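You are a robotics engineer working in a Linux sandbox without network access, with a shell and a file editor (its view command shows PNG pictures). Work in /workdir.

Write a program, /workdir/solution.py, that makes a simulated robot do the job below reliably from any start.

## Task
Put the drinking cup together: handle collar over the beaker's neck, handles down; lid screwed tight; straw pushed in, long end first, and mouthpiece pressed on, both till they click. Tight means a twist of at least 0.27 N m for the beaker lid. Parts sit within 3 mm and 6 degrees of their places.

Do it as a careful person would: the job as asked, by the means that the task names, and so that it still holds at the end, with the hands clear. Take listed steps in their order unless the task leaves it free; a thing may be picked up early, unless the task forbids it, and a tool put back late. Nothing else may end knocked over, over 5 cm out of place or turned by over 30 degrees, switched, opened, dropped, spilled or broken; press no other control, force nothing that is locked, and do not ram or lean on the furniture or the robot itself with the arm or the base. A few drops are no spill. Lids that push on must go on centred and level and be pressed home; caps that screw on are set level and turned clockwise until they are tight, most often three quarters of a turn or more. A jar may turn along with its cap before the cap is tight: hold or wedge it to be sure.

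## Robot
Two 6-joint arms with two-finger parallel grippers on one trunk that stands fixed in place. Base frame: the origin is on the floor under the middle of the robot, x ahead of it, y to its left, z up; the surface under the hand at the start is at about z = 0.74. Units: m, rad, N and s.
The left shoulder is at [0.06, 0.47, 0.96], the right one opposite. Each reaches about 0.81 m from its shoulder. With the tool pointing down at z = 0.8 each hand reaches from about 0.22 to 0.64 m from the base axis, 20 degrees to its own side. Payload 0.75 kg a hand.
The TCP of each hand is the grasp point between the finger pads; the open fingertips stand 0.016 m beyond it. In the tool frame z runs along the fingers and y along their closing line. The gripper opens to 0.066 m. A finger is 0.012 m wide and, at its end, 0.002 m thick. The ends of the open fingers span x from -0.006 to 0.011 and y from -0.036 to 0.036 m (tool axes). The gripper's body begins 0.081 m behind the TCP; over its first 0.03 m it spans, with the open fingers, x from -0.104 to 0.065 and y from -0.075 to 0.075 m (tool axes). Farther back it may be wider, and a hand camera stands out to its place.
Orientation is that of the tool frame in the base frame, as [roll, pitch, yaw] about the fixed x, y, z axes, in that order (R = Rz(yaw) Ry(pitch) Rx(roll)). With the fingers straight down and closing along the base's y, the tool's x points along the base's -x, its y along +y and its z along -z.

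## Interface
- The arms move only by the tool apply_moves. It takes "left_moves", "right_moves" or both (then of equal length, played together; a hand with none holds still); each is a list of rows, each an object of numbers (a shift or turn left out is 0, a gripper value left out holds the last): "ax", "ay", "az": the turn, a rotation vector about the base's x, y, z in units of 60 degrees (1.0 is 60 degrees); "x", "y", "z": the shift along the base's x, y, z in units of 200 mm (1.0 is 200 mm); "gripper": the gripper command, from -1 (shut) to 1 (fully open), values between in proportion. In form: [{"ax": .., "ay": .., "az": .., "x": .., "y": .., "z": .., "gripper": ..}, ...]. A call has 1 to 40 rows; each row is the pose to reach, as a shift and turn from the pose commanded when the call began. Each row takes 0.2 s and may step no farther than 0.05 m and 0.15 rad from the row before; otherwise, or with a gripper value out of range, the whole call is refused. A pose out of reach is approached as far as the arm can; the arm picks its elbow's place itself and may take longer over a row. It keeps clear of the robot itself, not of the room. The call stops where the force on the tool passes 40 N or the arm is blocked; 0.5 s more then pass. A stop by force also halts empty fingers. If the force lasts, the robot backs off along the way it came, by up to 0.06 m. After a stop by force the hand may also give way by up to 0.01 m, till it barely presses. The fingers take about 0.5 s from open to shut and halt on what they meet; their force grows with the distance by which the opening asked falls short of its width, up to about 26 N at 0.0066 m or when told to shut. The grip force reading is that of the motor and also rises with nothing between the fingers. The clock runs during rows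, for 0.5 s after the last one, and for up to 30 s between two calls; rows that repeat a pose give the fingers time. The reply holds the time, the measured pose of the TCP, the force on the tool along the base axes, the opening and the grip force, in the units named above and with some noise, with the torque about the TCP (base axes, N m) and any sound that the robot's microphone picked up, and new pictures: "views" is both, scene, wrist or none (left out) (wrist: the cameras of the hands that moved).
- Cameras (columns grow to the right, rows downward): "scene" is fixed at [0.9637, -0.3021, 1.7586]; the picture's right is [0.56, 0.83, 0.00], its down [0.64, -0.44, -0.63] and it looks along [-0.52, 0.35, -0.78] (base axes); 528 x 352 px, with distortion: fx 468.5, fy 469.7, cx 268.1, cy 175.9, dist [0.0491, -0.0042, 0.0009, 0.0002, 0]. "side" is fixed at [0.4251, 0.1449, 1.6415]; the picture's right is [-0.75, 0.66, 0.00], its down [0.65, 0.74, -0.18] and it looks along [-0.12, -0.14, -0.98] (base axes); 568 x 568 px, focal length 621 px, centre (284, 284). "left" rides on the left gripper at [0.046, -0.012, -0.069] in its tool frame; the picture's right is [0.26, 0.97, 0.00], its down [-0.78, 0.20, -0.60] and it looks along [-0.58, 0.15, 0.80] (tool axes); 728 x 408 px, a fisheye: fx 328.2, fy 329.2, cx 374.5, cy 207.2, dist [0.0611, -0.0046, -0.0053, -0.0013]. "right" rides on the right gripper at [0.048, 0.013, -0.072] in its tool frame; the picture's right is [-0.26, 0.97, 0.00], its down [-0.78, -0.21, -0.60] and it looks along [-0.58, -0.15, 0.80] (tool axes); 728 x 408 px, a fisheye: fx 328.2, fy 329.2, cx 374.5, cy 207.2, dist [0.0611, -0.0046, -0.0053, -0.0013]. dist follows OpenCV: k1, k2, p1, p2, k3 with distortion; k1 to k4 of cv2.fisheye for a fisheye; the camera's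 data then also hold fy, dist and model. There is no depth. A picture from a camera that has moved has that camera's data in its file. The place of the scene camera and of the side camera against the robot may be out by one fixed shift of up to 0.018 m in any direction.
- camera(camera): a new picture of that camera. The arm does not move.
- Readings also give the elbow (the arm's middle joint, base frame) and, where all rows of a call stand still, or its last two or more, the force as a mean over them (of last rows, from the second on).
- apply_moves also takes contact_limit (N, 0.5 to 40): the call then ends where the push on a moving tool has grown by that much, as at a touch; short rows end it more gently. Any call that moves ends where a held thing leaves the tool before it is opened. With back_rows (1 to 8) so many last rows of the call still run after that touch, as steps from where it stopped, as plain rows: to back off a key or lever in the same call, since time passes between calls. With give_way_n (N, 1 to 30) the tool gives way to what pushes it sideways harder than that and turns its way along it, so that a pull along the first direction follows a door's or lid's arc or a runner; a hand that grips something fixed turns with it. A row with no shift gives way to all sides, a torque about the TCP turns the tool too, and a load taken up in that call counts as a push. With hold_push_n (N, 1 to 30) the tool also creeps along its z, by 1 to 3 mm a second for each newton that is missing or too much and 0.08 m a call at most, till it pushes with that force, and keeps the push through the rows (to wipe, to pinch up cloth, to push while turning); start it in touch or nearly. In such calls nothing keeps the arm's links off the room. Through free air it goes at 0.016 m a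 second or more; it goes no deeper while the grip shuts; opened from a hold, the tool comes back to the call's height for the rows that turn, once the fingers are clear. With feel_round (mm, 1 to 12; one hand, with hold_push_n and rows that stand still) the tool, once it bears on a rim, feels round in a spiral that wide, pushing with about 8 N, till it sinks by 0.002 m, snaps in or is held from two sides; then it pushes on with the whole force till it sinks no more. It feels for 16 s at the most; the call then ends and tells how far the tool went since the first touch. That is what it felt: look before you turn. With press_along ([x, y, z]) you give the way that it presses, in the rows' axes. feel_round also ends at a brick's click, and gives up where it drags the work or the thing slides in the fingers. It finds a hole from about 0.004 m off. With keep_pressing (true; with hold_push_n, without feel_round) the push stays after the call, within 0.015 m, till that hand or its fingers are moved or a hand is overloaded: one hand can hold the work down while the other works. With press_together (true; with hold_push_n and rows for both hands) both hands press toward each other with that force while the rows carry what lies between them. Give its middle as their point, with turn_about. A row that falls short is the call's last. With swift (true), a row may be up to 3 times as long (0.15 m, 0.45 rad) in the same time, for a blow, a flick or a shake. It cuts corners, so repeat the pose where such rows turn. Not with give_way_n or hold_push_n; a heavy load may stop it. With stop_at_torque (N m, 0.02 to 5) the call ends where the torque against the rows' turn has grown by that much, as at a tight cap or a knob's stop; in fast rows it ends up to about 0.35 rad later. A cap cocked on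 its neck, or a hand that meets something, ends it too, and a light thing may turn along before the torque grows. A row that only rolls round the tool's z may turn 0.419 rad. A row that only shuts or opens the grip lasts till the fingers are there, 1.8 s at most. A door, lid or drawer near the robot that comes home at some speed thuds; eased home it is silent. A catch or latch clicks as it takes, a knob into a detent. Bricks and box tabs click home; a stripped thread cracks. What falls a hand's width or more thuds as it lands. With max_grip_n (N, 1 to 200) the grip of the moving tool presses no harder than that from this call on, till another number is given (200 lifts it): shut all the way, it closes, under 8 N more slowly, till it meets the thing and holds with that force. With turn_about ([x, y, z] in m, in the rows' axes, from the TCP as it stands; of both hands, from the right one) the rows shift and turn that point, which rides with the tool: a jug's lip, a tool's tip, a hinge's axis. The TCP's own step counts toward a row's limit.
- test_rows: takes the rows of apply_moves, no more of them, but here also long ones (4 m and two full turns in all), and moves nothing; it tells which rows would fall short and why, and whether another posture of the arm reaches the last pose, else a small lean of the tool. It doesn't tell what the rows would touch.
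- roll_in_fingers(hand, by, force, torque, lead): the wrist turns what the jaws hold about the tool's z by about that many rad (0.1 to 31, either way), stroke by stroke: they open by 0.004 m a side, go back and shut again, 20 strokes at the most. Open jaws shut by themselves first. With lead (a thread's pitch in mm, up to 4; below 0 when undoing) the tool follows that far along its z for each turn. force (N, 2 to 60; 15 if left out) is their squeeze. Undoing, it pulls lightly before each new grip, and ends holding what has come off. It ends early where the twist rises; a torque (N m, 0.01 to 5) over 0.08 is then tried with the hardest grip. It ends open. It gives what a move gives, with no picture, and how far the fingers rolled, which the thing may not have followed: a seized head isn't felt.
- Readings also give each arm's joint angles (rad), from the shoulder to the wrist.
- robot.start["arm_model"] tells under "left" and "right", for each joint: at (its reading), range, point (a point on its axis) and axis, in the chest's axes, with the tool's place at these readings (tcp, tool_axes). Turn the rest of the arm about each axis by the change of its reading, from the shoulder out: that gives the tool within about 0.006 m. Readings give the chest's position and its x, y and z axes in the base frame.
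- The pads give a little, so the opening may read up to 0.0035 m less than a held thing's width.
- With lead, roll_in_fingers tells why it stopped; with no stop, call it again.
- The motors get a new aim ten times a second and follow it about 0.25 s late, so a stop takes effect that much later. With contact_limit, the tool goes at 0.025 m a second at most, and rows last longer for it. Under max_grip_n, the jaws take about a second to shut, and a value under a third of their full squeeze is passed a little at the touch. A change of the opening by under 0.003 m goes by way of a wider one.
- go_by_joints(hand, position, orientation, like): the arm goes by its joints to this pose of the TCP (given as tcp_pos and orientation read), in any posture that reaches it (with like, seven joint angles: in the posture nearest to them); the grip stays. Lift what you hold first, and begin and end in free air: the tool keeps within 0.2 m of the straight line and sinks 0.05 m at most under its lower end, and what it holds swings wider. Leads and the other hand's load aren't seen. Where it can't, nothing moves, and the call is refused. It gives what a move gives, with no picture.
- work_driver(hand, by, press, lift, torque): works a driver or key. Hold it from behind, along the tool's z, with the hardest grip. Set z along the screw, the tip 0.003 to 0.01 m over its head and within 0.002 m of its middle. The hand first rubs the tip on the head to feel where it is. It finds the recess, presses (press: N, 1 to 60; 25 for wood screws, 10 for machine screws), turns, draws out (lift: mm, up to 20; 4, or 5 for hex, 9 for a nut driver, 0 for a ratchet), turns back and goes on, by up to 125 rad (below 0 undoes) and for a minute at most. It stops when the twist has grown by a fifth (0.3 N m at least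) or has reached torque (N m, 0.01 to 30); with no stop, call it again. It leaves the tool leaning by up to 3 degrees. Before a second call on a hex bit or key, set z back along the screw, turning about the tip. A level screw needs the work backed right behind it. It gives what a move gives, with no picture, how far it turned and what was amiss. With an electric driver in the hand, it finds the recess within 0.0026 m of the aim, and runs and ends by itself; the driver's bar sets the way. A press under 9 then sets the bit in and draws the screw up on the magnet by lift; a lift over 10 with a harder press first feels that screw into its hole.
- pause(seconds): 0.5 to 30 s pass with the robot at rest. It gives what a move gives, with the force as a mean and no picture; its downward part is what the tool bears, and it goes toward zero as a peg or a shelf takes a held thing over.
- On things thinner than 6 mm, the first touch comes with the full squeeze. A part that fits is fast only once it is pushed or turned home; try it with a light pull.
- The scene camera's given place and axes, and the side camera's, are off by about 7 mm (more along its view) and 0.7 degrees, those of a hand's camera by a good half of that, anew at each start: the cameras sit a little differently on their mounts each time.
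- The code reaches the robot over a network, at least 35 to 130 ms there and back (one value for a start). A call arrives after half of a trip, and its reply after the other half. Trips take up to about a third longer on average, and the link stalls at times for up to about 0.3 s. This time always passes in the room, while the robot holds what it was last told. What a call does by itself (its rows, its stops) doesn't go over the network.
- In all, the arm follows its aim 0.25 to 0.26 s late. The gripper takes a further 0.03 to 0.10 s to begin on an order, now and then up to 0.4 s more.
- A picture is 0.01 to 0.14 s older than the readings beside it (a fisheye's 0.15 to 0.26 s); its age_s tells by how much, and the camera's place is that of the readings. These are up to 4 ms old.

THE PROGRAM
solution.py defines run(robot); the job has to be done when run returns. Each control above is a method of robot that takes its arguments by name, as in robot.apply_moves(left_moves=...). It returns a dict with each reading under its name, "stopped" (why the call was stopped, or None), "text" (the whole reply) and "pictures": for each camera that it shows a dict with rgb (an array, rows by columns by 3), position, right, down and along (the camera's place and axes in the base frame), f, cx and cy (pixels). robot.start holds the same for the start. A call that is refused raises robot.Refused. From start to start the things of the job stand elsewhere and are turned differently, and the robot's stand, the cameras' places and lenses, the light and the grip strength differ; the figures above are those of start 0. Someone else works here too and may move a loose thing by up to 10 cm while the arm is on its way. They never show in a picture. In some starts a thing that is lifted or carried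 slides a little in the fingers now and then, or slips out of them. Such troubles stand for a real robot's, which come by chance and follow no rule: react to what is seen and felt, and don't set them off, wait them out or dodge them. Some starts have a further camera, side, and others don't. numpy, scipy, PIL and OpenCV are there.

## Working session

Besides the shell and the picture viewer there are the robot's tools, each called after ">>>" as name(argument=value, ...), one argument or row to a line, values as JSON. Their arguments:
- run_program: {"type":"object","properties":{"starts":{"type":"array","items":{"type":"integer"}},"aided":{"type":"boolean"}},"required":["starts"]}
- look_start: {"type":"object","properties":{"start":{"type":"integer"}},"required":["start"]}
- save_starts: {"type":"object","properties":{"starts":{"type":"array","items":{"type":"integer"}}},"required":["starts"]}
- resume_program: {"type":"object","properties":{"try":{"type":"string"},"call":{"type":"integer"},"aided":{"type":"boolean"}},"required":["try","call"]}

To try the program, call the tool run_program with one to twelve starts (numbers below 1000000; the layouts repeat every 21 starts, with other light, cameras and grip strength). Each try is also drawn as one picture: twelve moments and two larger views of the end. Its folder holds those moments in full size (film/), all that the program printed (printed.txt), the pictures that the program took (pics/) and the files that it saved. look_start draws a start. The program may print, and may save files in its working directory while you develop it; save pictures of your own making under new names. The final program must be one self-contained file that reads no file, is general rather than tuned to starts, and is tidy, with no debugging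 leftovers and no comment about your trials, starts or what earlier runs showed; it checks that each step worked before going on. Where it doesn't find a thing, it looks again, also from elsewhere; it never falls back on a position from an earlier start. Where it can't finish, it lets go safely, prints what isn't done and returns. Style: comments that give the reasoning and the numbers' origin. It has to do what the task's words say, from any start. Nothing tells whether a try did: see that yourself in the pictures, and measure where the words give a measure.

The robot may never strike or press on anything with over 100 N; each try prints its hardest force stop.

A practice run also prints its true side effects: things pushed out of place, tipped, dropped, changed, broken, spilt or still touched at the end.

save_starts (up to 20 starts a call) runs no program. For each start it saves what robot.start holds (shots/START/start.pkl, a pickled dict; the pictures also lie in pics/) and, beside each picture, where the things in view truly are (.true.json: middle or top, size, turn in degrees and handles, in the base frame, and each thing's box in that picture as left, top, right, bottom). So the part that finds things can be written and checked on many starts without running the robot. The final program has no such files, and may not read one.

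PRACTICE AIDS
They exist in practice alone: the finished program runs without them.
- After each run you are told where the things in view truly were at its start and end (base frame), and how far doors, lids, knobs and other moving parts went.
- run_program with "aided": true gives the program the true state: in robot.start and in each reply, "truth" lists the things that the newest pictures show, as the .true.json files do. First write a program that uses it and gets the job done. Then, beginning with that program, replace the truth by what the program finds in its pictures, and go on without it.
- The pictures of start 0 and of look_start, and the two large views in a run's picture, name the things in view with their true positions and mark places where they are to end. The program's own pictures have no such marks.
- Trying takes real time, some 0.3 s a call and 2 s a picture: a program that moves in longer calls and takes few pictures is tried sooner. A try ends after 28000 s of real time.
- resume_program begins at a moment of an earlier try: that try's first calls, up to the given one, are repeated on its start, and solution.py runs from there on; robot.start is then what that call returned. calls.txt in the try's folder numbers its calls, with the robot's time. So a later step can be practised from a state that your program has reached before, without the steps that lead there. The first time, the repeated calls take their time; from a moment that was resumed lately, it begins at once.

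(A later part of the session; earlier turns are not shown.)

```bash
cd /workdir && ls && wc -l src/*.py dev/*.py && cat src/10_geom.py src/20_shapes.py
```

```text
dev
pics
runs
shots
solution.py
src
start0
    96 src/10_geom.py
    82 src/20_shapes.py
   366 src/30_vision.py
    68 src/35_fingers.py
   230 src/40_arm.py
   188 src/50_world.py
   162 src/60_plan.py
   192 src/65_hands.py
   250 src/70_job.py
    43 dev/20_shapes_old.py
   270 dev/30_vision_old.py
    64 dev/base0.py
    51 dev/cal.py
    58 dev/cal2.py
    24 dev/err.py
    30 dev/fing0.py
    75 dev/fing1.py
   100 dev/hooks.py
    26 dev/lay.py
    19 dev/lst.py
    15 dev/mont.py
    28 dev/pl.py
    35 dev/stiff.py
    17 dev/t1.py
    12 dev/t2.py
   118 dev/t3.py
     6 dev/t4.py
  2625 total
import copy
import itertools
from collections import namedtuple

import cv2
import numpy as np
from scipy.linalg import block_diag
from scipy.spatial import KDTree
from scipy.spatial.transform import Rotation

MM = 0.001
DEG = np.pi / 180
EX, EY, EZ = np.eye(3)
TABLE = 0.74  # Height of the table, from the robot's description.


# ---------------------------------------------------------------------------------------------
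# Rigid motions. A pose is a 4 x 4 matrix.
# ---------------------------------------------------------------------------------------------

def norm(v):
    return np.linalg.norm(v, axis=-1)


def unit(v):
    return v / (norm(v)[..., None] + 1e-12)


def wrap(angle):
    return (angle + np.pi) % (2 * np.pi) - np.pi


def bearing(v):
    return np.arctan2(v[1], v[0])


def angle_between(a, b):
    return np.arccos(np.clip(unit(a) @ unit(b), -1, 1))


def turn(vector):
    return cv2.Rodrigues(np.asarray(vector, float))[0]


def turn_vector(rotation):
    return Rotation.from_matrix(rotation).as_rotvec()


def turn_onto(a, b):
    """The smallest turn that takes direction a to direction b."""
    return turn(unit(np.cross(a, b)) * angle_between(a, b))


def make_pose(position=(0, 0, 0), rotation=None):
    pose = np.eye(4)
    pose[:3, 3] = position
    if rotation is not None:
        pose[:3, :3] = rotation
    return pose


def inverse(pose):
    return make_pose(-pose[:3, :3].T @ pose[:3, 3], pose[:3, :3].T)


def carry(pose, points):
    return np.asarray(points) @ pose[:3, :3].T + pose[:3, 3]


def shifted(pose, by):
    return make_pose(pose[:3, 3] + by, pose[:3, :3])


def turned(pose, rotation, about=None):
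    about = pose[:3, 3] if about is None else about
    return make_pose(about + rotation @ (pose[:3, 3] - about), rotation @ pose[:3, :3])


def difference(a, b):
    """Shift and turn (six numbers) that take pose a to pose b."""
    return np.r_[b[:3, 3] - a[:3, 3], turn_vector(b[:3, :3] @ a[:3, :3].T)]


def moved(pose, step):
    return make_pose(pose[:3, 3] + step[:3], turn(step[3:]) @ pose[:3, :3])


def all_round(pose, count=24):
    """The pose turned about its own z in even steps."""
    return [pose @ make_pose(rotation=turn(2 * np.pi * i / count * EZ)) for i in range(count)]


def lean(pose):
    return angle_between(pose[:3, 2], EZ)


# ---------------------------------------------------------------------------------------------
# Shapes. Each is a list of convex pieces, with its origin in the middle of its underside.
# The sizes (mm) were measured by fitting these outlines to close pictures of the parts.
# ---------------------------------------------------------------------------------------------

PIECE = 18  # Longest piece, mm: the fisheye bends longer edges by more than a pixel.


def sweep(first, last):
    """The convex pieces between two like polygons."""
    count = int(np.ceil(norm((last - first).mean(0)) / PIECE))
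    cuts = [first + (last - first) * t for t in np.linspace(0, 1, count + 1)]
    return [np.vstack(pair) * MM for pair in zip(cuts, cuts[1:])]


def lathe(profile):
    """A round body from its (radius, height) profile."""
    sides = 48 if max(r for r, _ in profile) > 10 else 20
    a = np.arange(sides) * 2 * np.pi / sides
    rings = [np.c_[r * np.cos(a), r * np.sin(a), np.full(sides, z)] for r, z in profile]
    return [piece for pair in zip(rings, rings[1:]) for piece in sweep(*pair)]


def rounded(u0, u1, v0, v1, corner):
    """A rectangle with its corners cut off."""
    return np.array([(u + su * du, v + sv * dv) for u, su in ((u0, 1), (u1, -1))
                     for v, sv in ((v0, 1), (v1, -1)) for du, dv in ((corner, 0), (0, corner))])


def bar(section, axis, start, end):
    section = np.asarray(section, float)
    return sweep(np.insert(section, axis, start, axis=1), np.insert(section, axis, end, axis=1))


def collar_shape():
    """A ring with two L-shaped handles along x. It stands on the handles' ends."""
    wall = np.insert(rounded(27.15, 34.3, 49.4, 61.5, 0.5), 1, 0, axis=1)
    cuts = [wall @ turn(a * EZ) for a in np.linspace(0, 2 * np.pi, 37)]
    handle = (bar(rounded(-11, 11, 51.7, 60.3, 1.7), 0, 32, 64.5)
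              + bar(rounded(56.1, 66.2, -11, 11, 1.7), 2, 0.8, 58.6))
    return ([piece for pair in zip(cuts, cuts[1:]) for piece in sweep(*pair)]
            + handle + [piece * [-1, 1, 1] for piece in handle])


SHAPES = {
    # The beaker's grey foot hardly differs from the table, so only the white body is fitted.
    "beaker": lathe([(29, 8.5), (29, 68.3), (32, 68.3), (32, 71.9), (26.5, 71.9), (26.5, 98.4)]),
    "collar": collar_shape(),
    "lid": lathe([(30.9, 0.8), (30.9, 16.4), (29.2, 18.3), (8.5, 18.3), (8.5, 26.4)]),
    "holder": bar(rounded(-30.1, 30.1, 1.2, 23.5, 0.5), 0, -38, 38),
    "straw": lathe([(4.03, 0), (4.03, 92.4), (7.05, 92.4), (7.05, 105.8), (4.05, 105.8), (4.05, 131.7)]),
    "mouthpiece": lathe([(7.4, 0), (7.45, 14.9), (5.1, 21.1), (5.5, 27), (4.1, 29)]),
}
POINTS = {name: np.unique(np.vstack(shape).round(5), axis=0) for name, shape in SHAPES.items()}
POINTS["beaker"] = np.vstack([POINTS["beaker"]] + lathe([(37, 0), (37, 6)]))
HEIGHT = {name: points[:, 2].max() for name, points in POINTS.items()}

# The ways in which each thing can rest on the table, as a turn (degrees) about its x.
RESTS = {"beaker": (0,), "collar": (0, 65, 180), "lid": (0,), "holder": (0,),
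         "straw": (88,), "mouthpiece": (0, 90)}
# Where the straw (in a hole) and the mouthpiece (over a peg) stand in the holder.
IN_HOLDER = {"straw": np.array([-22, 0, 2]) * MM, "mouthpiece": np.array([22, 0, 24]) * MM}
# Height of each part's underside over the beaker's in the finished cup.
SEAT = {"collar": 22.5 * MM, "lid": 84 * MM, "straw": 18 * MM, "mouthpiece": 140 * MM}
# The same height where the part, coming down, first meets the cup ...
ENTRY = {"collar": 49 * MM, "lid": 98.4 * MM, "straw": 110.4 * MM, "mouthpiece": 149.7 * MM}
# ... and the middle of the end that meets it, in the part's own axes.
MOUTH = {name: EZ * (49.4 * MM if name == "collar" else 0) for name in SEAT}


def resting(name, place, yaw=0.0, tip=0):
    """The pose of a thing on the table with its middle over `place`."""
    rotation = turn(yaw * EZ) @ turn(tip * DEG * EX)
    middle = rotation[:, 2] * HEIGHT[name] / 2
    lowest = (POINTS[name] @ rotation[2]).min() if tip else 0
    return make_pose([place[0] - middle[0], place[1] - middle[1], TABLE - lowest], rotation)


def middle_of(name, pose):
    return carry(pose, EZ * HEIGHT[name] / 2)
```

```bash
cd /workdir && cat src/30_vision.py src/35_fingers.py
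```

```text
# ---------------------------------------------------------------------------------------------
# Pictures
# ---------------------------------------------------------------------------------------------

# Hue (degrees) and least saturation of each thing, with room for colour cast and overexposure.
# The holder's wood lies between orange and yellow in hue, but is much paler than either.
COLOURS = {"lid": (205, 235, 0.28), "collar": (160, 195, 0.3), "straw": (38, 64, 0.56),
           "mouthpiece": (12, 37, 0.66), "holder": (18, 62, 0.16), "ball": (285, 340, 0.2)}


class Picture:
    """A picture with its lens. The camera sits at `mount` on the Guess `carrier`."""

    def __init__(self, data, carrier, mount, grey, blinds=()):
        self.carrier, self.mount, self.grey = carrier, mount, grey
        self.focal = np.array([data["f"], data.get("fy", data["f"])])
        self.centre = np.array([data["cx"], data["cy"]])
        self.fisheye = data.get("model") == "fisheye"
        radial = list(data.get("dist", [0, 0]))[:4 if self.fisheye else 2]
        self.bend = np.array(radial[::-1] + [1.0])
        self.rgb = data["rgb"].astype(np.float32)
        self.size = np.array(self.rgb.shape[1::-1])
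        self.hsv = cv2.cvtColor(self.rgb / 255, cv2.COLOR_RGB2HSV)
        self.strengths = {}
        self.blinds = self.draw(blinds, inverse(mount))

    def camera(self):
        return self.carrier.world() @ self.mount

    def seen_from(self, pose):
        return inverse(self.camera()) @ pose

    def project(self, points):
        """Pixels of points that are given in the camera's axes."""
        off = np.hypot(points[..., 0], points[..., 1]) + 1e-12
        depth = points[..., 2]
        t = np.minimum(np.arctan2(off, depth) if self.fisheye else off / np.maximum(depth, 1e-3), 1.5)
        return points[..., :2] * (t * np.polyval(self.bend, t * t) / off)[..., None] * self.focal + self.centre

    def pixel(self, points):
        return self.project(carry(inverse(self.camera()), points))

    def ray(self, pixel):
        """The direction, in the base frame, in which a pixel looks."""
        flat = (np.asarray(pixel) - self.centre) / self.focal
        t = bent = norm(flat)
        for _ in range(8):
            t = bent / np.polyval(self.bend, t * t)
        t = t if self.fisheye else np.arctan(t)
        return self.camera()[:3, :3] @ np.r_[unit(flat) * np.sin(t), np.cos(t)]

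    def point_at_height(self, pixel, height):
        eye, ray = self.camera()[:3, 3], self.ray(pixel)
        return eye + ray * (height - eye[2]) / min(ray[2], -1e-3)

    def within(self, pixels, margin=0):
        return ((pixels >= margin) & (pixels <= self.size - 1 - margin)).all(-1)

    def strength(self, name):
        """How strongly each pixel shows the thing's colour, in grey levels; 0 where it doesn't."""
        if name not in self.strengths:
            if name == "beaker":
                even = self.rgb * (self.grey.mean() / self.grey).astype(np.float32)
                low, high = even.min(2), even.max(2)
                # The table and the beaker's grey foot stay under about 100 grey levels.
                value = np.maximum(low - 85, 0) * (high - low < 0.2 * high)
            else:
                first, last, least = COLOURS[name]
                hue, saturation, bright = cv2.split(self.hsv)
                value = 255 * saturation * bright * ((hue > first) & (hue < last) & (saturation > least))
            self.strengths[name] = value.astype(np.float32)
        return self.strengths[name]

    def mask(self, name):
        return self.strength(name) > 20

    def draw(self, shape, pose):
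        """Rough distance image of a shape (pose in the camera's axes); infinite beside it."""
        image = np.full(self.rgb.shape[:2], np.inf, np.float32)
        pieces = [carry(pose, piece) for piece in shape]
        for distance, piece in sorted(((norm(p.mean(0)), p) for p in pieces), key=lambda item: -item[0]):
            if piece[:, 2].max() > 0:
                hull = cv2.convexHull(np.rint(self.project(piece) * 16).astype(np.int32))
                cv2.fillConvexPoly(image, hull, float(distance), shift=4)
        return image

    def outline(self, shape, pose, spacing=3.0):
        """Points of a shape (in its own axes) on its outline, and the outward normals there."""
        points, flats, normals, sides, starts = [], [], [], [], [0]
        for piece in shape:
            flat = self.project(carry(pose, piece))
            loop = cv2.convexHull(flat.astype(np.float32), returnPoints=False)[:, 0]
            loop = np.r_[loop, loop[0]]
            steps = np.diff(flat[loop], axis=0)
            outward = unit(steps[:, ::-1] * [1, -1])
            run = np.r_[0, np.cumsum(norm(steps))]
            at = np.arange(spacing / 2, run[-1], spacing)
            side = np.searchsorted(run, at) - 1
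            share = ((at - run[side]) / (run[side + 1] - run[side]))[:, None]
            points.append(piece[loop[side]] * (1 - share) + piece[loop[side + 1]] * share)
            flats.append(flat[loop[side]] + steps[side] * share)
            normals.append(outward[side])
            sides.append(np.c_[outward, -(outward * flat[loop[:-1]]).sum(1)])
            starts.append(starts[-1] + len(steps))
        points, flats, normals, sides = map(np.vstack, (points, flats, normals, sides))
        keep = np.flatnonzero(self.within(flats, 4))
        for beyond in (0.05, 3.0):  # No other piece may cover the point or lie just outside it.
            probe = np.c_[flats[keep] + normals[keep] * beyond, np.ones(len(keep))]
            keep = keep[(np.maximum.reduceat(probe @ sides.T, starts[:-1], axis=1) > 0).all(1)]
        return points[keep], normals[keep]

    def edges(self, name, pixels, normals, reach):
        """How far along each normal the thing's colour ends, whether such an end was found, and
        where none can be told."""
        steps = np.arange(-reach - 3, reach + 3.1, 0.5)
        where = pixels[:, None] + normals[:, None] * steps[:, None]
        rgb, strength = sample(self.rgb, where), sample(self.strength(name), where)
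        slope = norm(rgb[:, 7:-5] - rgb[:, 5:-7]) + 0.5 * norm(rgb[:, 8:-4] - rgb[:, 4:-8])
        inside, outside = strength[:, 2:-10], strength[:, 11:-1]
        is_end = (inside > 20) & (outside < 0.35 * inside)
        offsets, found = peaks(slope, is_end & (slope > 12), steps[6:-6])
        # White has its like in walls and windows; the other colours fade under glare.
        doubt = strength[:, -1] > 20 if name == "beaker" else rgb[:, :5].min(2).mean(1) > 150
        return offsets, found, ~found & doubt


def sample(image, pixels, how=cv2.INTER_LINEAR):
    return cv2.remap(image, pixels.astype(np.float32), None, how, borderMode=cv2.BORDER_REPLICATE)


def peaks(values, allowed, steps):
    """Per row, the place of the best allowed local maximum (near ones preferred), if there is one."""
    before, middle, after = values[:, :-2], values[:, 1:-1], values[:, 2:]
    score = (middle * (middle >= before) * (middle > after) * allowed[:, 1:-1]
             * np.exp(-(steps[1:-1] / steps[-1]) ** 2))
    at = np.arange(len(values)), score.argmax(1)
    bend = np.minimum(before[at] + after[at] - 2 * middle[at], -1e-9)
    between = np.clip((before[at] - after[at]) / (2 * bend), -0.5, 0.5)
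    return steps[at[1] + 1] + between * (steps[1] - steps[0]), score[at] > 0


# ---------------------------------------------------------------------------------------------
# Fitting outlines to pictures
# ---------------------------------------------------------------------------------------------

def spread(shift, tilt, axes=np.eye(3), lever=np.zeros(3)):
    """The ways in which a pose may be off, as columns of one standard deviation each.

    Shifts and turns go along `axes`; the turns are about the point at `lever` from the origin."""
    shifts, turns = axes * np.broadcast_to(shift, 3), axes * np.broadcast_to(tilt, 3)
    return np.block([[shifts, np.cross(lever, turns.T).T], [np.zeros((3, 3)), turns]])


class Unknowns:
    """Numbers that a fit has to find, each scaled so that its prior is a standard normal.

    The groups (slices) in `jumpy` have long tails: mostly small, but now and then large."""

    def __init__(self, count, jumpy=()):
        self.values, self.covariance, self.jumpy = np.zeros(count), np.eye(count), jumpy

    def stiffness(self):
        stiffness = np.ones(len(self.values))
        for group in self.jumpy:
            stiffness[group] = 1 / (1 + self.values[group] @ self.values[group] / 6)
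        return stiffness


class Guess:
    """An uncertain pose in the frame of the Guess `parent` (None: the base frame).

    `ways` tells how the unknowns shift and turn it."""

    def __init__(self, pose, ways, unknowns, parent=None, name=None):
        self.prior, self.ways, self.unknowns, self.parent, self.name = pose, ways, unknowns, parent, name
        self.expected = 0  # Points of its outline that should be in view ...
        self.support = 0  # ... and those that lie on an edge of the right colour.

    def pose(self):
        return moved(self.prior, self.ways @ self.unknowns.values)

    def world(self):
        return self.pose() if self.parent is None else self.parent.world() @ self.pose()

    def chain(self):
        return [self] + (self.parent.chain() if self.parent else [])

    def share(self):
        return self.support / max(self.expected, 1)

    def effect(self, points, pulls):
        """The change, per unknown, of how far riding points lie along `pulls` (base frame)."""
        axes = np.eye(3) if self.parent is None else self.parent.world()[:3, :3]
        return np.c_[pulls @ axes, np.cross(points - self.world()[:3, 3], pulls) @ axes] @ self.ways


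def independent(*entries):
    """Guesses, from (pose, ways, name), whose errors have nothing to do with each other."""
    ways = block_diag(*[entry[1] for entry in entries])
    unknowns = Unknowns(ways.shape[1])
    return [Guess(pose, ways[6 * i:6 * i + 6], unknowns, name=name) for i, (pose, _, name) in enumerate(entries)]


def adjust(matches, tolerance):
    """Sets the unknowns so that model points meet their pixels along the normals.

    A match is (picture, guess, points, normals, pixels, noise). Each gets a small free offset
    as well, because blur and glare make a thing look about 0.2 pixels larger or smaller."""
    unknowns = matches[0][1].unknowns
    count = len(unknowns.values)
    state = np.r_[unknowns.values, np.zeros(len(matches))]
    for _ in range(5):
        stiffness = np.r_[unknowns.stiffness(), np.ones(len(matches))]
        normal_matrix, gradient = np.diag(stiffness), stiffness * state
        for index, (picture, guess, points, normals, pixels, noise) in enumerate(matches, count):
            camera = picture.camera()
            world = carry(guess.world(), points)
            local = carry(inverse(camera), world)
            flat = picture.project(local)
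            slopes = (picture.project(local[:, None] + 1e-6 * np.eye(3)) - flat[:, None]) / 1e-6
            pulls = (slopes * normals[:, None]).sum(2) @ camera[:3, :3].T
            rows = np.zeros((len(points), len(state)))
            rows[:, index] = 0.2
            for sign, chain in ((1, guess.chain()), (-1, picture.carrier.chain())):
                for link in chain:
                    rows[:, :count] += sign * link.effect(world, pulls)
            miss = ((flat - pixels) * normals).sum(1) + 0.2 * state[index]
            weight = 1 / (noise * (1 + (miss / tolerance) ** 2)) ** 2
            normal_matrix += rows.T @ (rows * weight[:, None])
            gradient += rows.T @ (miss * weight)
        covariance = np.linalg.inv(normal_matrix)
        state = state - covariance @ gradient
        unknowns.values, unknowns.covariance = state[:count], covariance[:count, :count]


def covers(picture, guesses):
    """For each guess, where in the picture something nearer hides it (with a few pixels to spare)."""
    drawn = {g.name: picture.draw(SHAPES[g.name], picture.seen_from(g.world())) for g in guesses}
    wider = {name: cv2.erode(image, np.ones((7, 7))) for name, image in drawn.items()}
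    blinds = cv2.erode(picture.blinds, np.ones((7, 7)))
    result = []
    for guess in guesses:
        # Distances are those of the pieces' middles, so in doubt a thing counts as hidden.
        # What stands in the holder is seen against it, though.
        hidden = blinds < wider[guess.name] + 12 * MM
        for name, image in wider.items():
            if name != guess.name:
                hidden |= image < wider[guess.name] + (0 if name == "holder" else 12 * MM)
        result.append(hidden)
    return result


def fit_edges(pictures, guesses, reaches=(9, 5, 3, 2)):
    """Draws the outlines of the guesses onto the edges, looking less far (pixels) each time."""
    for reach in reaches:
        matches = []
        for guess in guesses:
            guess.support = guess.expected = 0
        for picture in pictures:
            for guess, hidden in zip(guesses, covers(picture, guesses)):
                pose = picture.seen_from(guess.world())
                points, normals = picture.outline(SHAPES[guess.name], pose)
                if not len(points):
                    continue
                pixels = picture.project(carry(pose, points))
                free = ~hidden[tuple(np.rint(pixels).astype(int).T[::-1])]
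                offsets, found, doubt = picture.edges(guess.name, pixels, normals, reach)
                use = free & found
                guess.support += (use & (abs(offsets) < 1.3)).sum()
                guess.expected += (free & ~doubt).sum()
                if use.sum() >= 8:
                    # Neighbouring points err alike: all of them count as about 30 independent ones.
                    noise = 0.15 * reach * np.sqrt(1 + use.sum() / 30)
                    matches.append((picture, guess, points[use], normals[use],
                                    (pixels + normals * offsets[:, None])[use], noise))
        if matches:
            adjust(matches, 0.6 * reach)


def slide(picture, name, pose, hidden, reach):
    """The shift (pixels) that best lays a silhouette on a patch of its colour, and how well (to 1)."""
    inside = np.isfinite(picture.draw(SHAPES[name], picture.seen_from(pose))).astype(np.uint8)
    area = cv2.countNonZero(inside)
    if area < 20:
        return np.zeros(2), 0.0
    around = cv2.dilate(inside, np.ones((9, 9)))
    x, y, w, h = cv2.boundingRect(around)
    box = np.s_[y:y + h, x:x + w]
    pattern = 2 * inside[box].astype(np.float32) - around[box]
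    window = np.s_[y:y + h + 2 * reach, x:x + w + 2 * reach]
    coloured, unknown = (np.pad(image, reach)[window].astype(np.float32)
                         for image in (picture.mask(name), hidden & ~picture.mask(name)))
    score = cv2.matchTemplate(coloured, pattern, cv2.TM_CCORR)
    shown = area - cv2.matchTemplate(unknown, inside[box].astype(np.float32), cv2.TM_CCORR)
    far = norm(np.moveaxis(np.indices(score.shape), 0, -1) - reach) / reach
    _, best, _, at = cv2.minMaxLoc(score / (0.7 * shown + 0.3 * area) * (1 - 0.1 * far))
    return np.array(at) - reach, best


def fit_blobs(pictures, guesses, reach):
    """Brings the guesses near enough to the patches of their colours for fit_edges to take over."""
    matches = []
    for picture in pictures:
        for guess, hidden in zip(guesses, covers(picture, guesses)):
            shift, quality = slide(picture, guess.name, guess.world(), hidden, reach)
            shown = picture.within(picture.pixel(carry(guess.world(), POINTS[guess.name])))
            if quality > 0.45 and shown.mean() > 0.4:
                middle = np.tile(POINTS[guess.name][shown].mean(0), (2, 1))
                pixels = picture.pixel(carry(guess.world(), middle)) + shift
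                matches.append((picture, guess, middle, np.eye(2), pixels, 1.5))
    if matches:
        adjust(matches, 3 * reach)


def on_work_area(point):
    """The part of the table that the hands can reach, in front of the robot's base plate."""
    return 0.15 < point[0] < 0.85 and abs(point[1]) < 0.45


def patches(picture, name):
    """Places on the table where a patch of the thing's colour has about the thing's size."""
    mask = cv2.morphologyEx(picture.mask(name).astype(np.uint8), cv2.MORPH_OPEN, np.ones((2, 2)))
    _, _, stats, centres = cv2.connectedComponentsWithStats(cv2.morphologyEx(mask, cv2.MORPH_CLOSE, np.ones((5, 5))))
    places = []
    for area, centre in zip(stats[1:, cv2.CC_STAT_AREA], centres[1:]):
        level = middle_of(name, resting(name, (0, 0), tip=RESTS[name][0]))[2]
        place = picture.point_at_height(centre, level)
        if area >= 15 and on_work_area(place):
            pose = picture.seen_from(resting(name, place, tip=RESTS[name][0]))
            ratio = area / max(np.isfinite(picture.draw(SHAPES[name], pose)).sum(), 1)
            if 0.25 < ratio < 3.5:
                places.append((abs(np.log(ratio)), place))
    return [place for _, place in sorted(places, key=lambda item: item[0])[:4]]


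def search(picture, name, camera_ways):
    """The pose of a thing that rests anywhere on the table in this picture, or None."""
    picture = copy.copy(picture)
    carrier = picture.carrier.world()
    if name == "beaker":  # The parts that are on it already hide some of it.
        picture.blinds = np.where(picture.mask("collar") | picture.mask("lid"), np.float32(0), picture.blinds)
    hidden = np.isfinite(picture.blinds)
    starts = []
    for place, tip in itertools.product(patches(picture, name), RESTS[name]):
        full_turn = 360 if tip % 180 else 180 if name in ("collar", "holder") else 1
        for yaw in range(0, full_turn, 12):
            pose = resting(name, place, yaw * DEG, tip)
            shift, quality = slide(picture, name, pose, hidden, 40)
            middle = middle_of(name, pose)
            middle = picture.point_at_height(picture.pixel(middle) + shift, middle[2])
            starts.append((quality, resting(name, middle, yaw * DEG, tip)))
    fits = []
    for quality, pose in sorted(starts, key=lambda item: -item[0])[:5]:
        if quality > 0.25:
            picture.carrier, guess = independent((carrier, camera_ways, None), (pose, on_table(10 * MM, 10 * DEG), name))
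            fit_edges([picture], [guess], (12, 9, 6, 4, 3, 2))
            _, quality = slide(picture, name, guess.pose(), hidden, 1)
            if guess.support >= 18 and guess.share() > 0.65 and quality > 0.5:
                fits.append((guess.share() + quality, guess.pose()))
    return max(fits, key=lambda item: item[0])[1] if fits else None


def on_table(shift, yaw):
    return spread([shift, shift, 0], [0, 0, yaw])


# ---------------------------------------------------------------------------------------------
# The fingers as the hand's own camera sees them (tool axes, mm, y counted from the pad).
# Their straight edges were measured in pictures taken at several openings.
# ---------------------------------------------------------------------------------------------

FINGER_EDGES = (((-3.1, 0.6, 13.0), (-17.8, 4.5, -30.0), 30),  # Far edge of the inner face,
                ((-0.8, 0.4, 15.3), (6.3, 0.4, 15.3), 10),  # the tip,
                ((8.2, 2.5, 13.5), (14.9, 17.2, -20.0), 24))  # near edge of the outer face.
# Cross-sections from the tip back: z, least and most x, least and most y.
FINGER_SECTIONS = ((15.3, -2.3, 7.9, 0.4, 1.8), (-22, -15.1, 15.5, 3.6, 18.2), (-31, -18.2, 19.5, 4.4, 30),
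                   (-42, -22, 19, 5.3, 34), (-66, -30, 15, 7, 40))


def finger_shape(gap):
    cuts = [np.array([(x, y + gap / MM / 2, z) for x in (x0, x1) for y in (y0, y1)])
            for z, x0, x1, y0, y1 in FINGER_SECTIONS]
    finger = [piece for pair in zip(cuts, cuts[1:]) for piece in sweep(*pair)]
    return finger + [piece * [1, -1, 1] for piece in finger]


def find_mount(pictures, gaps):
    """The camera's true pose in the tool frame, from the fingers' edges at several openings.

    The given pose is off by several millimetres, more than the open jaws have to spare round
    the lid. Also returns the share of the edges' points that were found."""
    lens = copy.copy(pictures[0])
    lines = [np.linspace(a, b, count) * [1, side, 1] * MM for a, b, count in FINGER_EDGES for side in (1, -1)]
    shut = np.vstack(lines)
    points = np.vstack([shut + np.sign(shut) * EY * gap / 2 for gap in gaps])
    along = np.vstack([np.gradient(line, axis=0) for line in lines] * len(gaps))
    # Dark fingers before a dark table: the logarithm evens the contrast out.
    logs = [np.log(cv2.GaussianBlur(p.rgb.mean(2), (0, 0), 0.8) + 10) for p in pictures]
    slopes = [np.dstack([cv2.Sobel(image, -1, 1, 0), cv2.Sobel(image, -1, 0, 1)]) / 8 for image in logs]

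    def layout(view):
        pixels = lens.project(carry(view, points))
        return pixels, unit(lens.project(carry(view, points + along / 10)) - pixels)[:, ::-1] * [1, -1]

    def contrast(pixels, normals):
        """Evidence of an edge across each normal; no single strong edge may outweigh the rest."""
        found = np.vstack([sample(*pair) for pair in zip(slopes, np.split(pixels, len(gaps)))])
        across = abs((found * normals[:, None]).sum(2))
        askew = abs((found * (normals[:, ::-1] * [1, -1])[:, None]).sum(2))
        clean = np.maximum(across - askew, 0)
        return clean / (clean + 0.04)

    def refined(view):
        lens.carrier, tool = independent((np.eye(4), spread(0, 0), None), (view, spread(3 * MM, 0.3 * DEG), None))
        for reach in (5, 3, 2):
            pixels, normals = layout(tool.pose())
            steps = np.arange(-reach, reach + 0.1, 0.5)
            values = contrast(pixels[:, None] + normals[:, None] * steps[:, None], normals)
            values = cv2.GaussianBlur(values, (5, 1), 0)
            offsets, found = peaks(values, values > 0.15, steps)
            adjust([(lens, tool, points[found], normals[found], (pixels + normals * offsets[:, None])[found], 0.7)],
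                   0.5 * reach)
        return values[:, len(steps) // 2].mean(), inverse(tool.pose()), (found & (abs(offsets) < 1)).mean()

    given, lens.mount = inverse(lens.mount), np.eye(4)
    starts = []
    for depth in np.arange(-24, 24.1, 2):
        shifts = np.array(list(itertools.product(*[np.arange(-14, 14.1, 0.7)] * 2, [depth]))) * MM
        scores = contrast(lens.project(carry(given, points)[:, None] + shifts), layout(given)[1]).mean(0)
        starts.append((scores.max(), shifted(given, shifts[scores.argmax()])))
    starts.sort(key=lambda item: -item[0])
    return max((refined(view) for _, view in starts[:6]), key=lambda item: item[0])[1:]
```

```bash
cd /workdir && cat src/40_arm.py src/50_world.py
```

```text
# ---------------------------------------------------------------------------------------------
# The arms
# ---------------------------------------------------------------------------------------------

class Setback(Exception):
    """A step went wrong; the state has to be looked at anew before it is tried again."""


OPEN = 66 * MM
BLOCKED = 3.5 * MM  # A hand that is free ends less than this above where it was sent.
# Link lengths and the kink of the upper arm, worked out from robot.start["arm_model"].
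UPPER_ARM, FOREARM, HAND, KINK = 0.3059, 0.3, 0.1997, 0.1959
HAND_AXES = np.array([[0, 0, 1], [0, 1, 0], [-1, 0, 0]])  # Of the tool, with the wrist straight.
# How far an arm's truth may lie from its readings: six joint zeros, the pose of its base, the
# pose of its tool. The sizes come from comparing readings with pictures.
ARM_ERRORS = np.r_[0.02, 0.015, 0.015, 0.05, 0.03, 0.06,
                   [4 * MM] * 3, [0.007] * 3, [0.5 * MM] * 3, [0.004] * 3]
# Rough joint stiffness, N m per rad, from the force readings against the lag behind the command.
STIFFNESS = np.array([100, 260, 240, 80, 70, 9])


class Arm:
    """One arm. Poses that go in and out are true ones, by the errors estimated so far."""

    def __init__(self, robot, name):
        self.robot, self.name = robot, name
        self.side = 1 if name == "right" else -1  # The arms mirror each other.
        model = robot.start["arm_model"][name]
        self.shoulder = np.round(robot.start["chest position"], 2) + model["point"][1]
        self.limits = np.delete(model["range"], 2, axis=0)  # The third joint is a dummy.
        self.errors = np.zeros(len(ARM_ERRORS))
        self.mount = self.grey = None
        self.heard = ""
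        self.read(robot.start)
        self.aim = self.joints.copy()  # The joint angles last commanded.

    def read(self, reply):
        self.reply = reply
        self.heard += "".join(line for line in reply["text"].splitlines() if line.startswith("heard"))
        self.read_pose = make_pose(reply[self.name + "_tcp_pos"],
                                   Rotation.from_euler("xyz", reply[self.name + "_orientation"]).as_matrix())
        # The pose is given with more digits than the joint angles are.
        self.joints = self.backward(self.read_pose)
        if self.joints is None or min(self.joints[2], self.joints[4]) < 0.15:
            self.joints = np.delete(reply[self.name + "_joint angles"], 2)
        self.gap = reply[self.name + "_finger_gap"]
        self.force = np.array(reply[self.name + "_contact_force"])
        self.torque = np.array(reply[self.name + "_wrist_torque"])

    def forward(self, q):
        waist = turn(self.side * q[0] * EZ)
        upper = waist @ turn((q[1] + KINK - np.pi / 2) * EY)
        fore = waist @ turn((q[1] + q[2] - np.pi / 2) * EY)
        tool = fore @ turn(self.side * q[3] * EX) @ turn(q[4] * EY) @ turn(self.side * q[5] * EX) @ HAND_AXES
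        return make_pose(self.shoulder + UPPER_ARM * upper[:, 0] + FOREARM * fore[:, 0] + HAND * tool[:, 2], tool)

    def backward(self, pose):
        """Joint angles with the elbow up and the wrist bent down, or None if out of reach."""
        wrist = pose[:3, 3] - HAND * pose[:3, 2] - self.shoulder
        span = norm(wrist)
        if not 0.1 < span < UPPER_ARM + FOREARM:
            return None
        rise = np.arcsin(wrist[2] / span)
        upper = rise + np.arccos((UPPER_ARM ** 2 + span ** 2 - FOREARM ** 2) / (2 * UPPER_ARM * span))
        fore = rise - np.arccos((FOREARM ** 2 + span ** 2 - UPPER_ARM ** 2) / (2 * FOREARM * span))
        m = (turn(bearing(wrist) * EZ) @ turn(-fore * EY)).T @ pose[:3, :3] @ HAND_AXES.T
        return np.array([self.side * bearing(wrist), np.pi / 2 - KINK - upper, upper + KINK - fore,
                         self.side * np.arctan2(m[1, 0], -m[2, 0]), np.arccos(np.clip(m[0, 0], -1, 1)),
                         self.side * np.arctan2(m[0, 1], m[0, 2])])

    def mountings(self, errors):
        """The errors of the base and of the tool as poses, to go before and after the arm's own."""
        base = moved(make_pose(self.shoulder), errors[6:12]) @ make_pose(-self.shoulder)
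        return base, moved(np.eye(4), errors[12:])

    def pose_at(self, joints, errors=None):
        errors = self.errors if errors is None else errors
        base, tool = self.mountings(errors)
        return base @ self.forward(joints + errors[:6]) @ tool

    def pose(self):
        return self.pose_at(self.joints)

    def error_effects(self):
        """How the true pose changes with each of the errors."""
        pose = self.pose()
        return np.array([difference(pose, self.pose_at(self.joints, self.errors + step)) / 1e-5
                         for step in 1e-5 * np.eye(len(self.errors))]).T

    def joints_for(self, pose):
        """The readings at which the tool is truly at `pose`, or None if it can't go there."""
        base, tool = self.mountings(self.errors)
        joints = self.backward(inverse(base) @ pose @ inverse(tool))
        if joints is None:
            return None
        joints = joints - self.errors[:6]
        within = (joints > self.limits[:, 0] + 0.1).all() and (joints < self.limits[:, 1] - 0.1).all()
        # With the elbow or the wrist straight, the arm stalls instead of following its rows.
        return joints if within and joints[2] > 0.35 and joints[4] > 0.15 else None

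    def strain(self, pose):
        """0 for an easy pose, growing toward a straight elbow or wrist or a joint's end."""
        q = self.joints_for(pose)
        if q is None:
            return np.inf
        tight = np.maximum([(0.95 - q[2]) / 0.3, (0.55 - q[4]) / 0.2, (q[4] - 1.9) / 0.15,
                            (abs(q[3]) - 0.6) / 0.9, (abs(q[5]) - 1.6) / 1.0], 0)
        return tight @ tight

    def lags(self, joints):
        """Reading less command for a joint that has moved up (row 0) or down (row 1) its scale.

        Weight and friction, both growing with the arm's reach, as measured on free moves."""
        reach = norm((self.forward(joints)[:3, 3] - self.shoulder)[:2])
        return np.array([[-0.002, 0.0055, 0, -0.002, -0.002, -0.002],
                         [0.002, 0.07 * reach, 0.013, 0.002, 0.005, 0.002]])

    def aims_for(self, path):
        """The commands under which the joints, lagging as they do, pass along `path`."""
        up, down = self.lags(self.joints)
        aims, last, lag = [], self.joints, np.clip(self.joints - self.aim, up - 0.003, down + 0.003)
        for joints in path:
            up, down = self.lags(joints)
            change = joints - last
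            moves = abs(change) > 0.0008  # Half a step of the joints' encoders.
            lag = np.where(moves, np.where(change > 0, up, down), lag)
            last = np.where(moves, joints, last)
            aims.append(joints - lag)
        return aims

    def play(self, aims, opening=None):
        """Commands these joint angles one after another."""
        fine = [self.aim]
        for aim in aims:
            step = difference(self.forward(fine[-1]), self.forward(aim))
            angle = max(norm(step[3:]), abs(aim - fine[-1]).max())
            count = int(max(norm(step[:3]) / 0.04, angle / 0.12)) + 1  # Under a row's limits.
            fine += list(np.linspace(fine[-1], aim, count + 1)[1:])
        for first in range(1, len(fine), 24):
            origin, rows = self.forward(self.aim), []
            for aim in fine[first:first + 24]:
                step = difference(origin, self.forward(aim)) / np.repeat([0.2, 60 * DEG], 3)
                rows.append(dict(zip(("x", "y", "z", "ax", "ay", "az"), step.tolist())))
                if opening is not None:
                    rows[-1]["gripper"] = float(np.clip(2 * opening / OPEN - 1, -1, 1))
                self.aim = aim
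            self.read(self.robot.apply_moves(**{self.name + "_moves": rows}))
            self.check_stop()

    def check_stop(self):
        if self.reply["stopped"] or "out of reach" in self.reply["text"]:
            self.aim = self.slack()
            raise Setback(f"the {self.name} hand fell short: {self.reply['stopped'] or 'out of reach'}")

    def slack(self):
        """The command under which the arm stays where it is and presses on nothing."""
        return self.joints - self.lags(self.joints).mean(0)

    def move(self, target, step=20 * MM):
        """Goes straight toward a pose, by `step` a row. Returns how far above it the hand ends."""
        start = self.pose()
        way = difference(start, target)
        count = int(max(norm(way[:3]), norm(way[3:]) * 0.12) / step) + 1
        path = [self.joints_for(moved(start, way * (i + 1) / count)) for i in range(count)]
        if path[-1] is None:
            raise Setback(f"the {self.name} hand can't reach that far")
        aims = self.aims_for([joints for joints in path if joints is not None])
        # A joint that reverses overshoots if its command jumps across the friction in one row.
        self.play([(self.aim + aims[0]) / 2] + aims)
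        return self.pose()[2, 3] - target[2, 3]

    def settle(self, target, point=np.zeros(3), tolerance=0.5 * MM, tries=6):
        """Nudges the free hand until `point` (tool axes) is where `target` has it.

        The joints stick and slip by about a millimetre, so this may take a few goes. Height
        matters less than the place sideways."""
        for _ in range(tries):
            pose = self.pose()
            miss = carry(target, point) - carry(pose, point)
            askew = norm(difference(pose, target)[3:])
            if norm(miss * [1, 1, 0.35]) < tolerance and askew < 0.8 * DEG:
                return
            if self.move(shifted(pose, miss) if askew < 0.4 * DEG else target, 8 * MM) > BLOCKED + 2 * MM:
                raise Setback(f"something is in the way of the {self.name} hand")

    def swing(self, target=None):
        """Goes by the joints through free air, or with no target stays. Either makes the commanded
        pose known again, which it isn't after a stop."""
        joints = self.joints if target is None else self.joints_for(target)
        if joints is None:
            raise Setback(f"the {self.name} hand can't reach that far")
        aim = self.slack() if target is None else self.aims_for([joints])[0]
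        pose = self.forward(aim)
        try:
            self.read(self.robot.go_by_joints(
                hand=self.name, position=pose[:3, 3].tolist(), like=np.insert(aim, 2, 0).tolist(),
                orientation=Rotation.from_matrix(pose[:3, :3]).as_euler("xyz").tolist()))
        except self.robot.Refused as refusal:
            raise Setback(f"the {self.name} hand can't go there: {refusal}") from None
        self.aim = aim
        self.check_stop()

    def pressing(self, force):
        """The command under which the fingertips press straight down on what they rest on.

        Each joint is led by just the torque that it has to give. A command that merely lay
        deeper would push sideways almost as hard as down, and tip the cup."""
        tips = 8 * MM * EZ
        here = carry(self.pose(), tips)[2]
        levers = np.array([carry(self.pose_at(self.joints + step), tips)[2] - here for step in 1e-5 * np.eye(6)]) / 1e-5
        return self.joints - self.lags(self.joints)[0] * [0, 1, 1, 0, 0, 0] - force * levers / STIFFNESS

    def jaws(self, opening):
        self.play([self.aim] * 2, opening)

    def down(self, position, tilt=0.0, heading=None):
        """A pose with the fingers down, leaning by `tilt` toward `heading` (default: straight out)."""
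        heading = bearing(np.asarray(position) - self.shoulder) if heading is None else heading
        return make_pose(position, turn(heading * EZ) @ turn((np.pi - tilt) * EY))

    def raised(self, pose, height):
        """The pose lifted to at least this height, leaning outward as far as the reach demands."""
        if pose[2, 3] >= height:
            return pose
        pose = shifted(pose, (height - pose[2, 3]) * EZ)
        axis = unit(np.cross(pose[:3, 3] - self.shoulder, EZ))
        leans = [turned(pose, turn(axis * angle * DEG)) for angle in range(0, 50, 5)]
        return leans[np.argmin([self.strain(leaning) + i / 6 for i, leaning in enumerate(leans)])]


# ---------------------------------------------------------------------------------------------
# What is known of the room
# ---------------------------------------------------------------------------------------------

def root(covariance):
    values, vectors = np.linalg.eigh(covariance)
    return vectors * np.sqrt(np.maximum(values, 0))


def box(x, y, z):
    return bar(list(itertools.product(x, y)), 2, *z)


# The hand behind its fingers (tool axes, mm): rail, bracket, camera and wrist.
HAND_BOXES = (((-45, 35), (-75, 75), (-125, -66)), ((-108, -40), (-28, 28), (-130, -78)),
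              ((30, 66), (-30, 30), (-110, -60)), ((-35, 35), (-35, 35), (-230, -125)))
HAND_SHAPE = [piece for limits in HAND_BOXES for piece in box(*limits)]


class World:
    """One Kalman filter over both arms' errors and all things' poses.

    Each picture ties a hand to the things that it shows, and the things stand on a level table
    of known height. So the arms calibrate themselves as they look, and both come to agree on
    where things are."""

    def __init__(self, robot):
        self.robot = robot
        self.arms = {name: Arm(robot, name) for name in ("left", "right")}
        self.poses, self.parents = {}, {}  # A thing rides on the table (None), a hand or a thing.
        self.seen = set()  # In the last look.
        self.missing = set(SHAPES) - set(IN_HOLDER)  # Not found yet, or not where they should be.
        sizes = {**dict.fromkeys(self.arms, len(ARM_ERRORS)), **dict.fromkeys(SHAPES, 6)}
        ends = np.cumsum(list(sizes.values()))
        self.blocks = {name: slice(end - size, end) for (name, size), end in zip(sizes.items(), ends)}
        self.covariance = np.zeros((ends[-1], ends[-1]))
        for name in self.arms:
            self.covariance[self.blocks[name], self.blocks[name]] = np.diag(ARM_ERRORS ** 2)
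        self.clutter = np.empty((0, 3))  # Points on things that have no part in the job.
        self.last_joints = {name: arm.joints for name, arm in self.arms.items()}

    def pose(self, name):
        if name is None:
            return np.eye(4)
        if name in self.arms:
            return self.arms[name].pose()
        return self.pose(self.parents[name]) @ self.poses[name]

    def place(self, name):
        return self.pose(name)[:3, 3]

    def riders(self, name):
        return [rider for rider, parent in self.parents.items() if parent == name]

    def put(self, name, pose, parent, ways):
        """Forgets a thing's past; it is now at `pose` (base frame) and rides on `parent`."""
        self.poses[name], self.parents[name] = inverse(self.pose(parent)) @ pose, parent
        block = self.blocks[name]
        self.covariance[block] = self.covariance[:, block] = 0
        self.covariance[block, block] = ways @ ways.T
        self.missing.discard(name)

    def loosen(self, name, factor):
        """A thing may have been jolted: by `factor` times what it drifts between two looks."""
        ways = factor * self.drift(name)
        self.covariance[self.blocks[name], self.blocks[name]] += ways @ ways.T

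    def drift(self, name):
        if self.parents[name] is None:
            return on_table(0.6 * MM, 0.6 * DEG)
        if self.parents[name] in self.arms:  # It turns about the pads, most easily round their line.
            return spread([0.4 * MM, 0.2 * MM, 0.4 * MM], [0.3 * DEG, 0.7 * DEG, 0.3 * DEG],
                          lever=10 * MM * EZ - self.poses[name][:3, 3])
        return spread(0.15 * MM, [0.3 * DEG, 0.3 * DEG, 1.5 * DEG])

    def picture(self, arm, data=None):
        data = data or self.robot.camera(camera=arm.name)["pictures"][arm.name]
        blinds = finger_shape(arm.gap)
        for other in self.arms.values():
            if other is not arm:
                relative = inverse(arm.pose()) @ other.pose()
                blinds += [carry(relative, piece) for piece in finger_shape(other.gap) + HAND_SHAPE]
        return Picture(data, None, arm.mount, arm.grey, blinds)

    def fit(self, pictures, names):
        """Fits the named things in the pictures (by hand). Returns the guesses, and how their
        unknowns bear on the filter's state."""
        count = len(self.covariance)
        drifts = np.zeros((count, count))
        for name in self.poses:
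            drifts[self.blocks[name], self.blocks[name]] = self.drift(name)
        ways = np.c_[root(self.covariance), drifts]
        unknowns = Unknowns(2 * count, [slice(count + self.blocks[name].start, count + self.blocks[name].stop)
                                        for name in self.poses])
        guesses = {name: Guess(arm.pose(), arm.error_effects() @ ways[self.blocks[name]], unknowns)
                   for name, arm in self.arms.items()}
        guesses.update({name: Guess(pose, ways[self.blocks[name]], unknowns, name=name)
                        for name, pose in self.poses.items()})
        for name, parent in self.parents.items():
            guesses[name].parent = guesses.get(parent)
        for name, picture in pictures.items():
            picture.carrier = guesses[name]
        shown = [guesses[name] for name in names]
        fit_edges(pictures.values(), shown)
        if any(g.expected >= 20 and g.share() < 0.75 for g in shown):
            # Something is farther off than edges reach: go by the patches of colour first.
            plain = unknowns.values, sum(g.support for g in shown)
            unknowns.values = np.zeros(2 * count)
            fit_blobs(pictures.values(), shown, 50)
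            fit_edges(pictures.values(), shown, (14, 9, 9, 5, 3, 2))
            if sum(g.support for g in shown) < plain[1]:
                unknowns.values = plain[0]
                fit_edges(pictures.values(), shown, (5, 3, 2))
        return guesses, ways, unknowns

    def look(self, *arms, data=None):
        """Takes a picture with each of these hands and brings all that they show up to date."""
        for name, arm in self.arms.items():
            # Play and bending change the errors a little with every move.
            travel = min(norm(arm.joints - self.last_joints[name]), 1.0)
            joints = np.arange(6) + self.blocks[name].start
            self.covariance[joints, joints] += 0.0004 ** 2 + 0.002 ** 2 * travel
            self.last_joints[name] = arm.joints
        pictures = {arm.name: self.picture(arm, data and data[arm.name]) for arm in arms}
        names, searched = set(self.poses), set()
        while True:
            guesses, ways, unknowns = self.fit(pictures, sorted(names))
            wrong = [name for name in names if guesses[name].expected >= 12 and guesses[name].share() < 0.55]
            if wrong:
                # One misplaced thing drags the fit of the others, so drop the worst and fit again.
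                worst = min(wrong, key=lambda name: guesses[name].share())
                names.remove(worst)
                if guesses[worst].expected >= 30:
                    self.missing.add(worst)
                continue
            sought = [name for name in SHAPES if name in self.missing - searched]
            searched.update(sought)
            # Finding a thing also finds what rides on it.
            found = [name for name in sought if name in self.missing and self.refind(name, pictures)]
            if not found:
                break
            names.update(found, *map(self.riders, found))
        self.covariance = ways @ unknowns.covariance @ ways.T
        for name, arm in self.arms.items():
            arm.errors = arm.errors + ways[self.blocks[name]] @ unknowns.values
        for name in self.poses:
            self.poses[name] = guesses[name].pose()
        self.seen = {name for name in names if guesses[name].support >= 15}
        self.missing -= self.seen
        return pictures, guesses

    def refind(self, name, pictures):
        """Makes a new guess at a missing thing: turned where it was, or else anywhere on the table."""
        parent = self.parents.get(name)
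        if parent in self.arms:
            hand = self.pose(parent)
            turns = [turned(self.pose(name), turn(hand[:3, 1] * angle * DEG), carry(hand, 10 * MM * EZ))
                     for angle in range(-60, 61, 5)]
        else:
            turns = all_round(self.pose(name), 60)[:30] if (name, parent) == ("collar", "beaker") else []
        scores = [max(slide(picture, name, pose, np.isfinite(picture.blinds) | picture.mask("lid"), 30)[1]
                      for picture in pictures.values()) for pose in turns]
        if turns and max(scores) > 0.45:
            self.put(name, turns[np.argmax(scores)], parent, 8 * self.drift(name))
            return True
        for picture in pictures.values():
            carrier = picture.carrier
            pose = search(picture, name, root(carrier.ways @ carrier.unknowns.covariance @ carrier.ways.T))
            if pose is not None and name == "holder":
                pose = self.orient_holder(picture, pose)
            if pose is not None:
                self.put(name, pose, None, on_table(20 * MM, 6 * DEG))
                for part, spot in IN_HOLDER.items():
                    if name == "holder" and self.parents.get(part, name) == name:
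                        self.put(part, pose @ make_pose(spot), name, spread([0.6 * MM, 0.6 * MM, 0.3 * MM], 1.5 * DEG))
                self.missing -= set(self.riders(name))
                return True
        return False

    def orient_holder(self, picture, pose):
        """The block looks the same turned half round: what stands in it tells which way it is."""
        parts = [part for part in IN_HOLDER if self.parents.get(part, "holder") == "holder"]
        both = [pose, turned(pose, turn(np.pi * EZ))]
        scores = [sum(slide(picture, part, way @ make_pose(IN_HOLDER[part]), np.isfinite(picture.blinds), 5)[1]
                      for part in parts) for way in both]
        return both[np.argmax(scores)] if not parts or abs(scores[0] - scores[1]) > 0.25 else None
```

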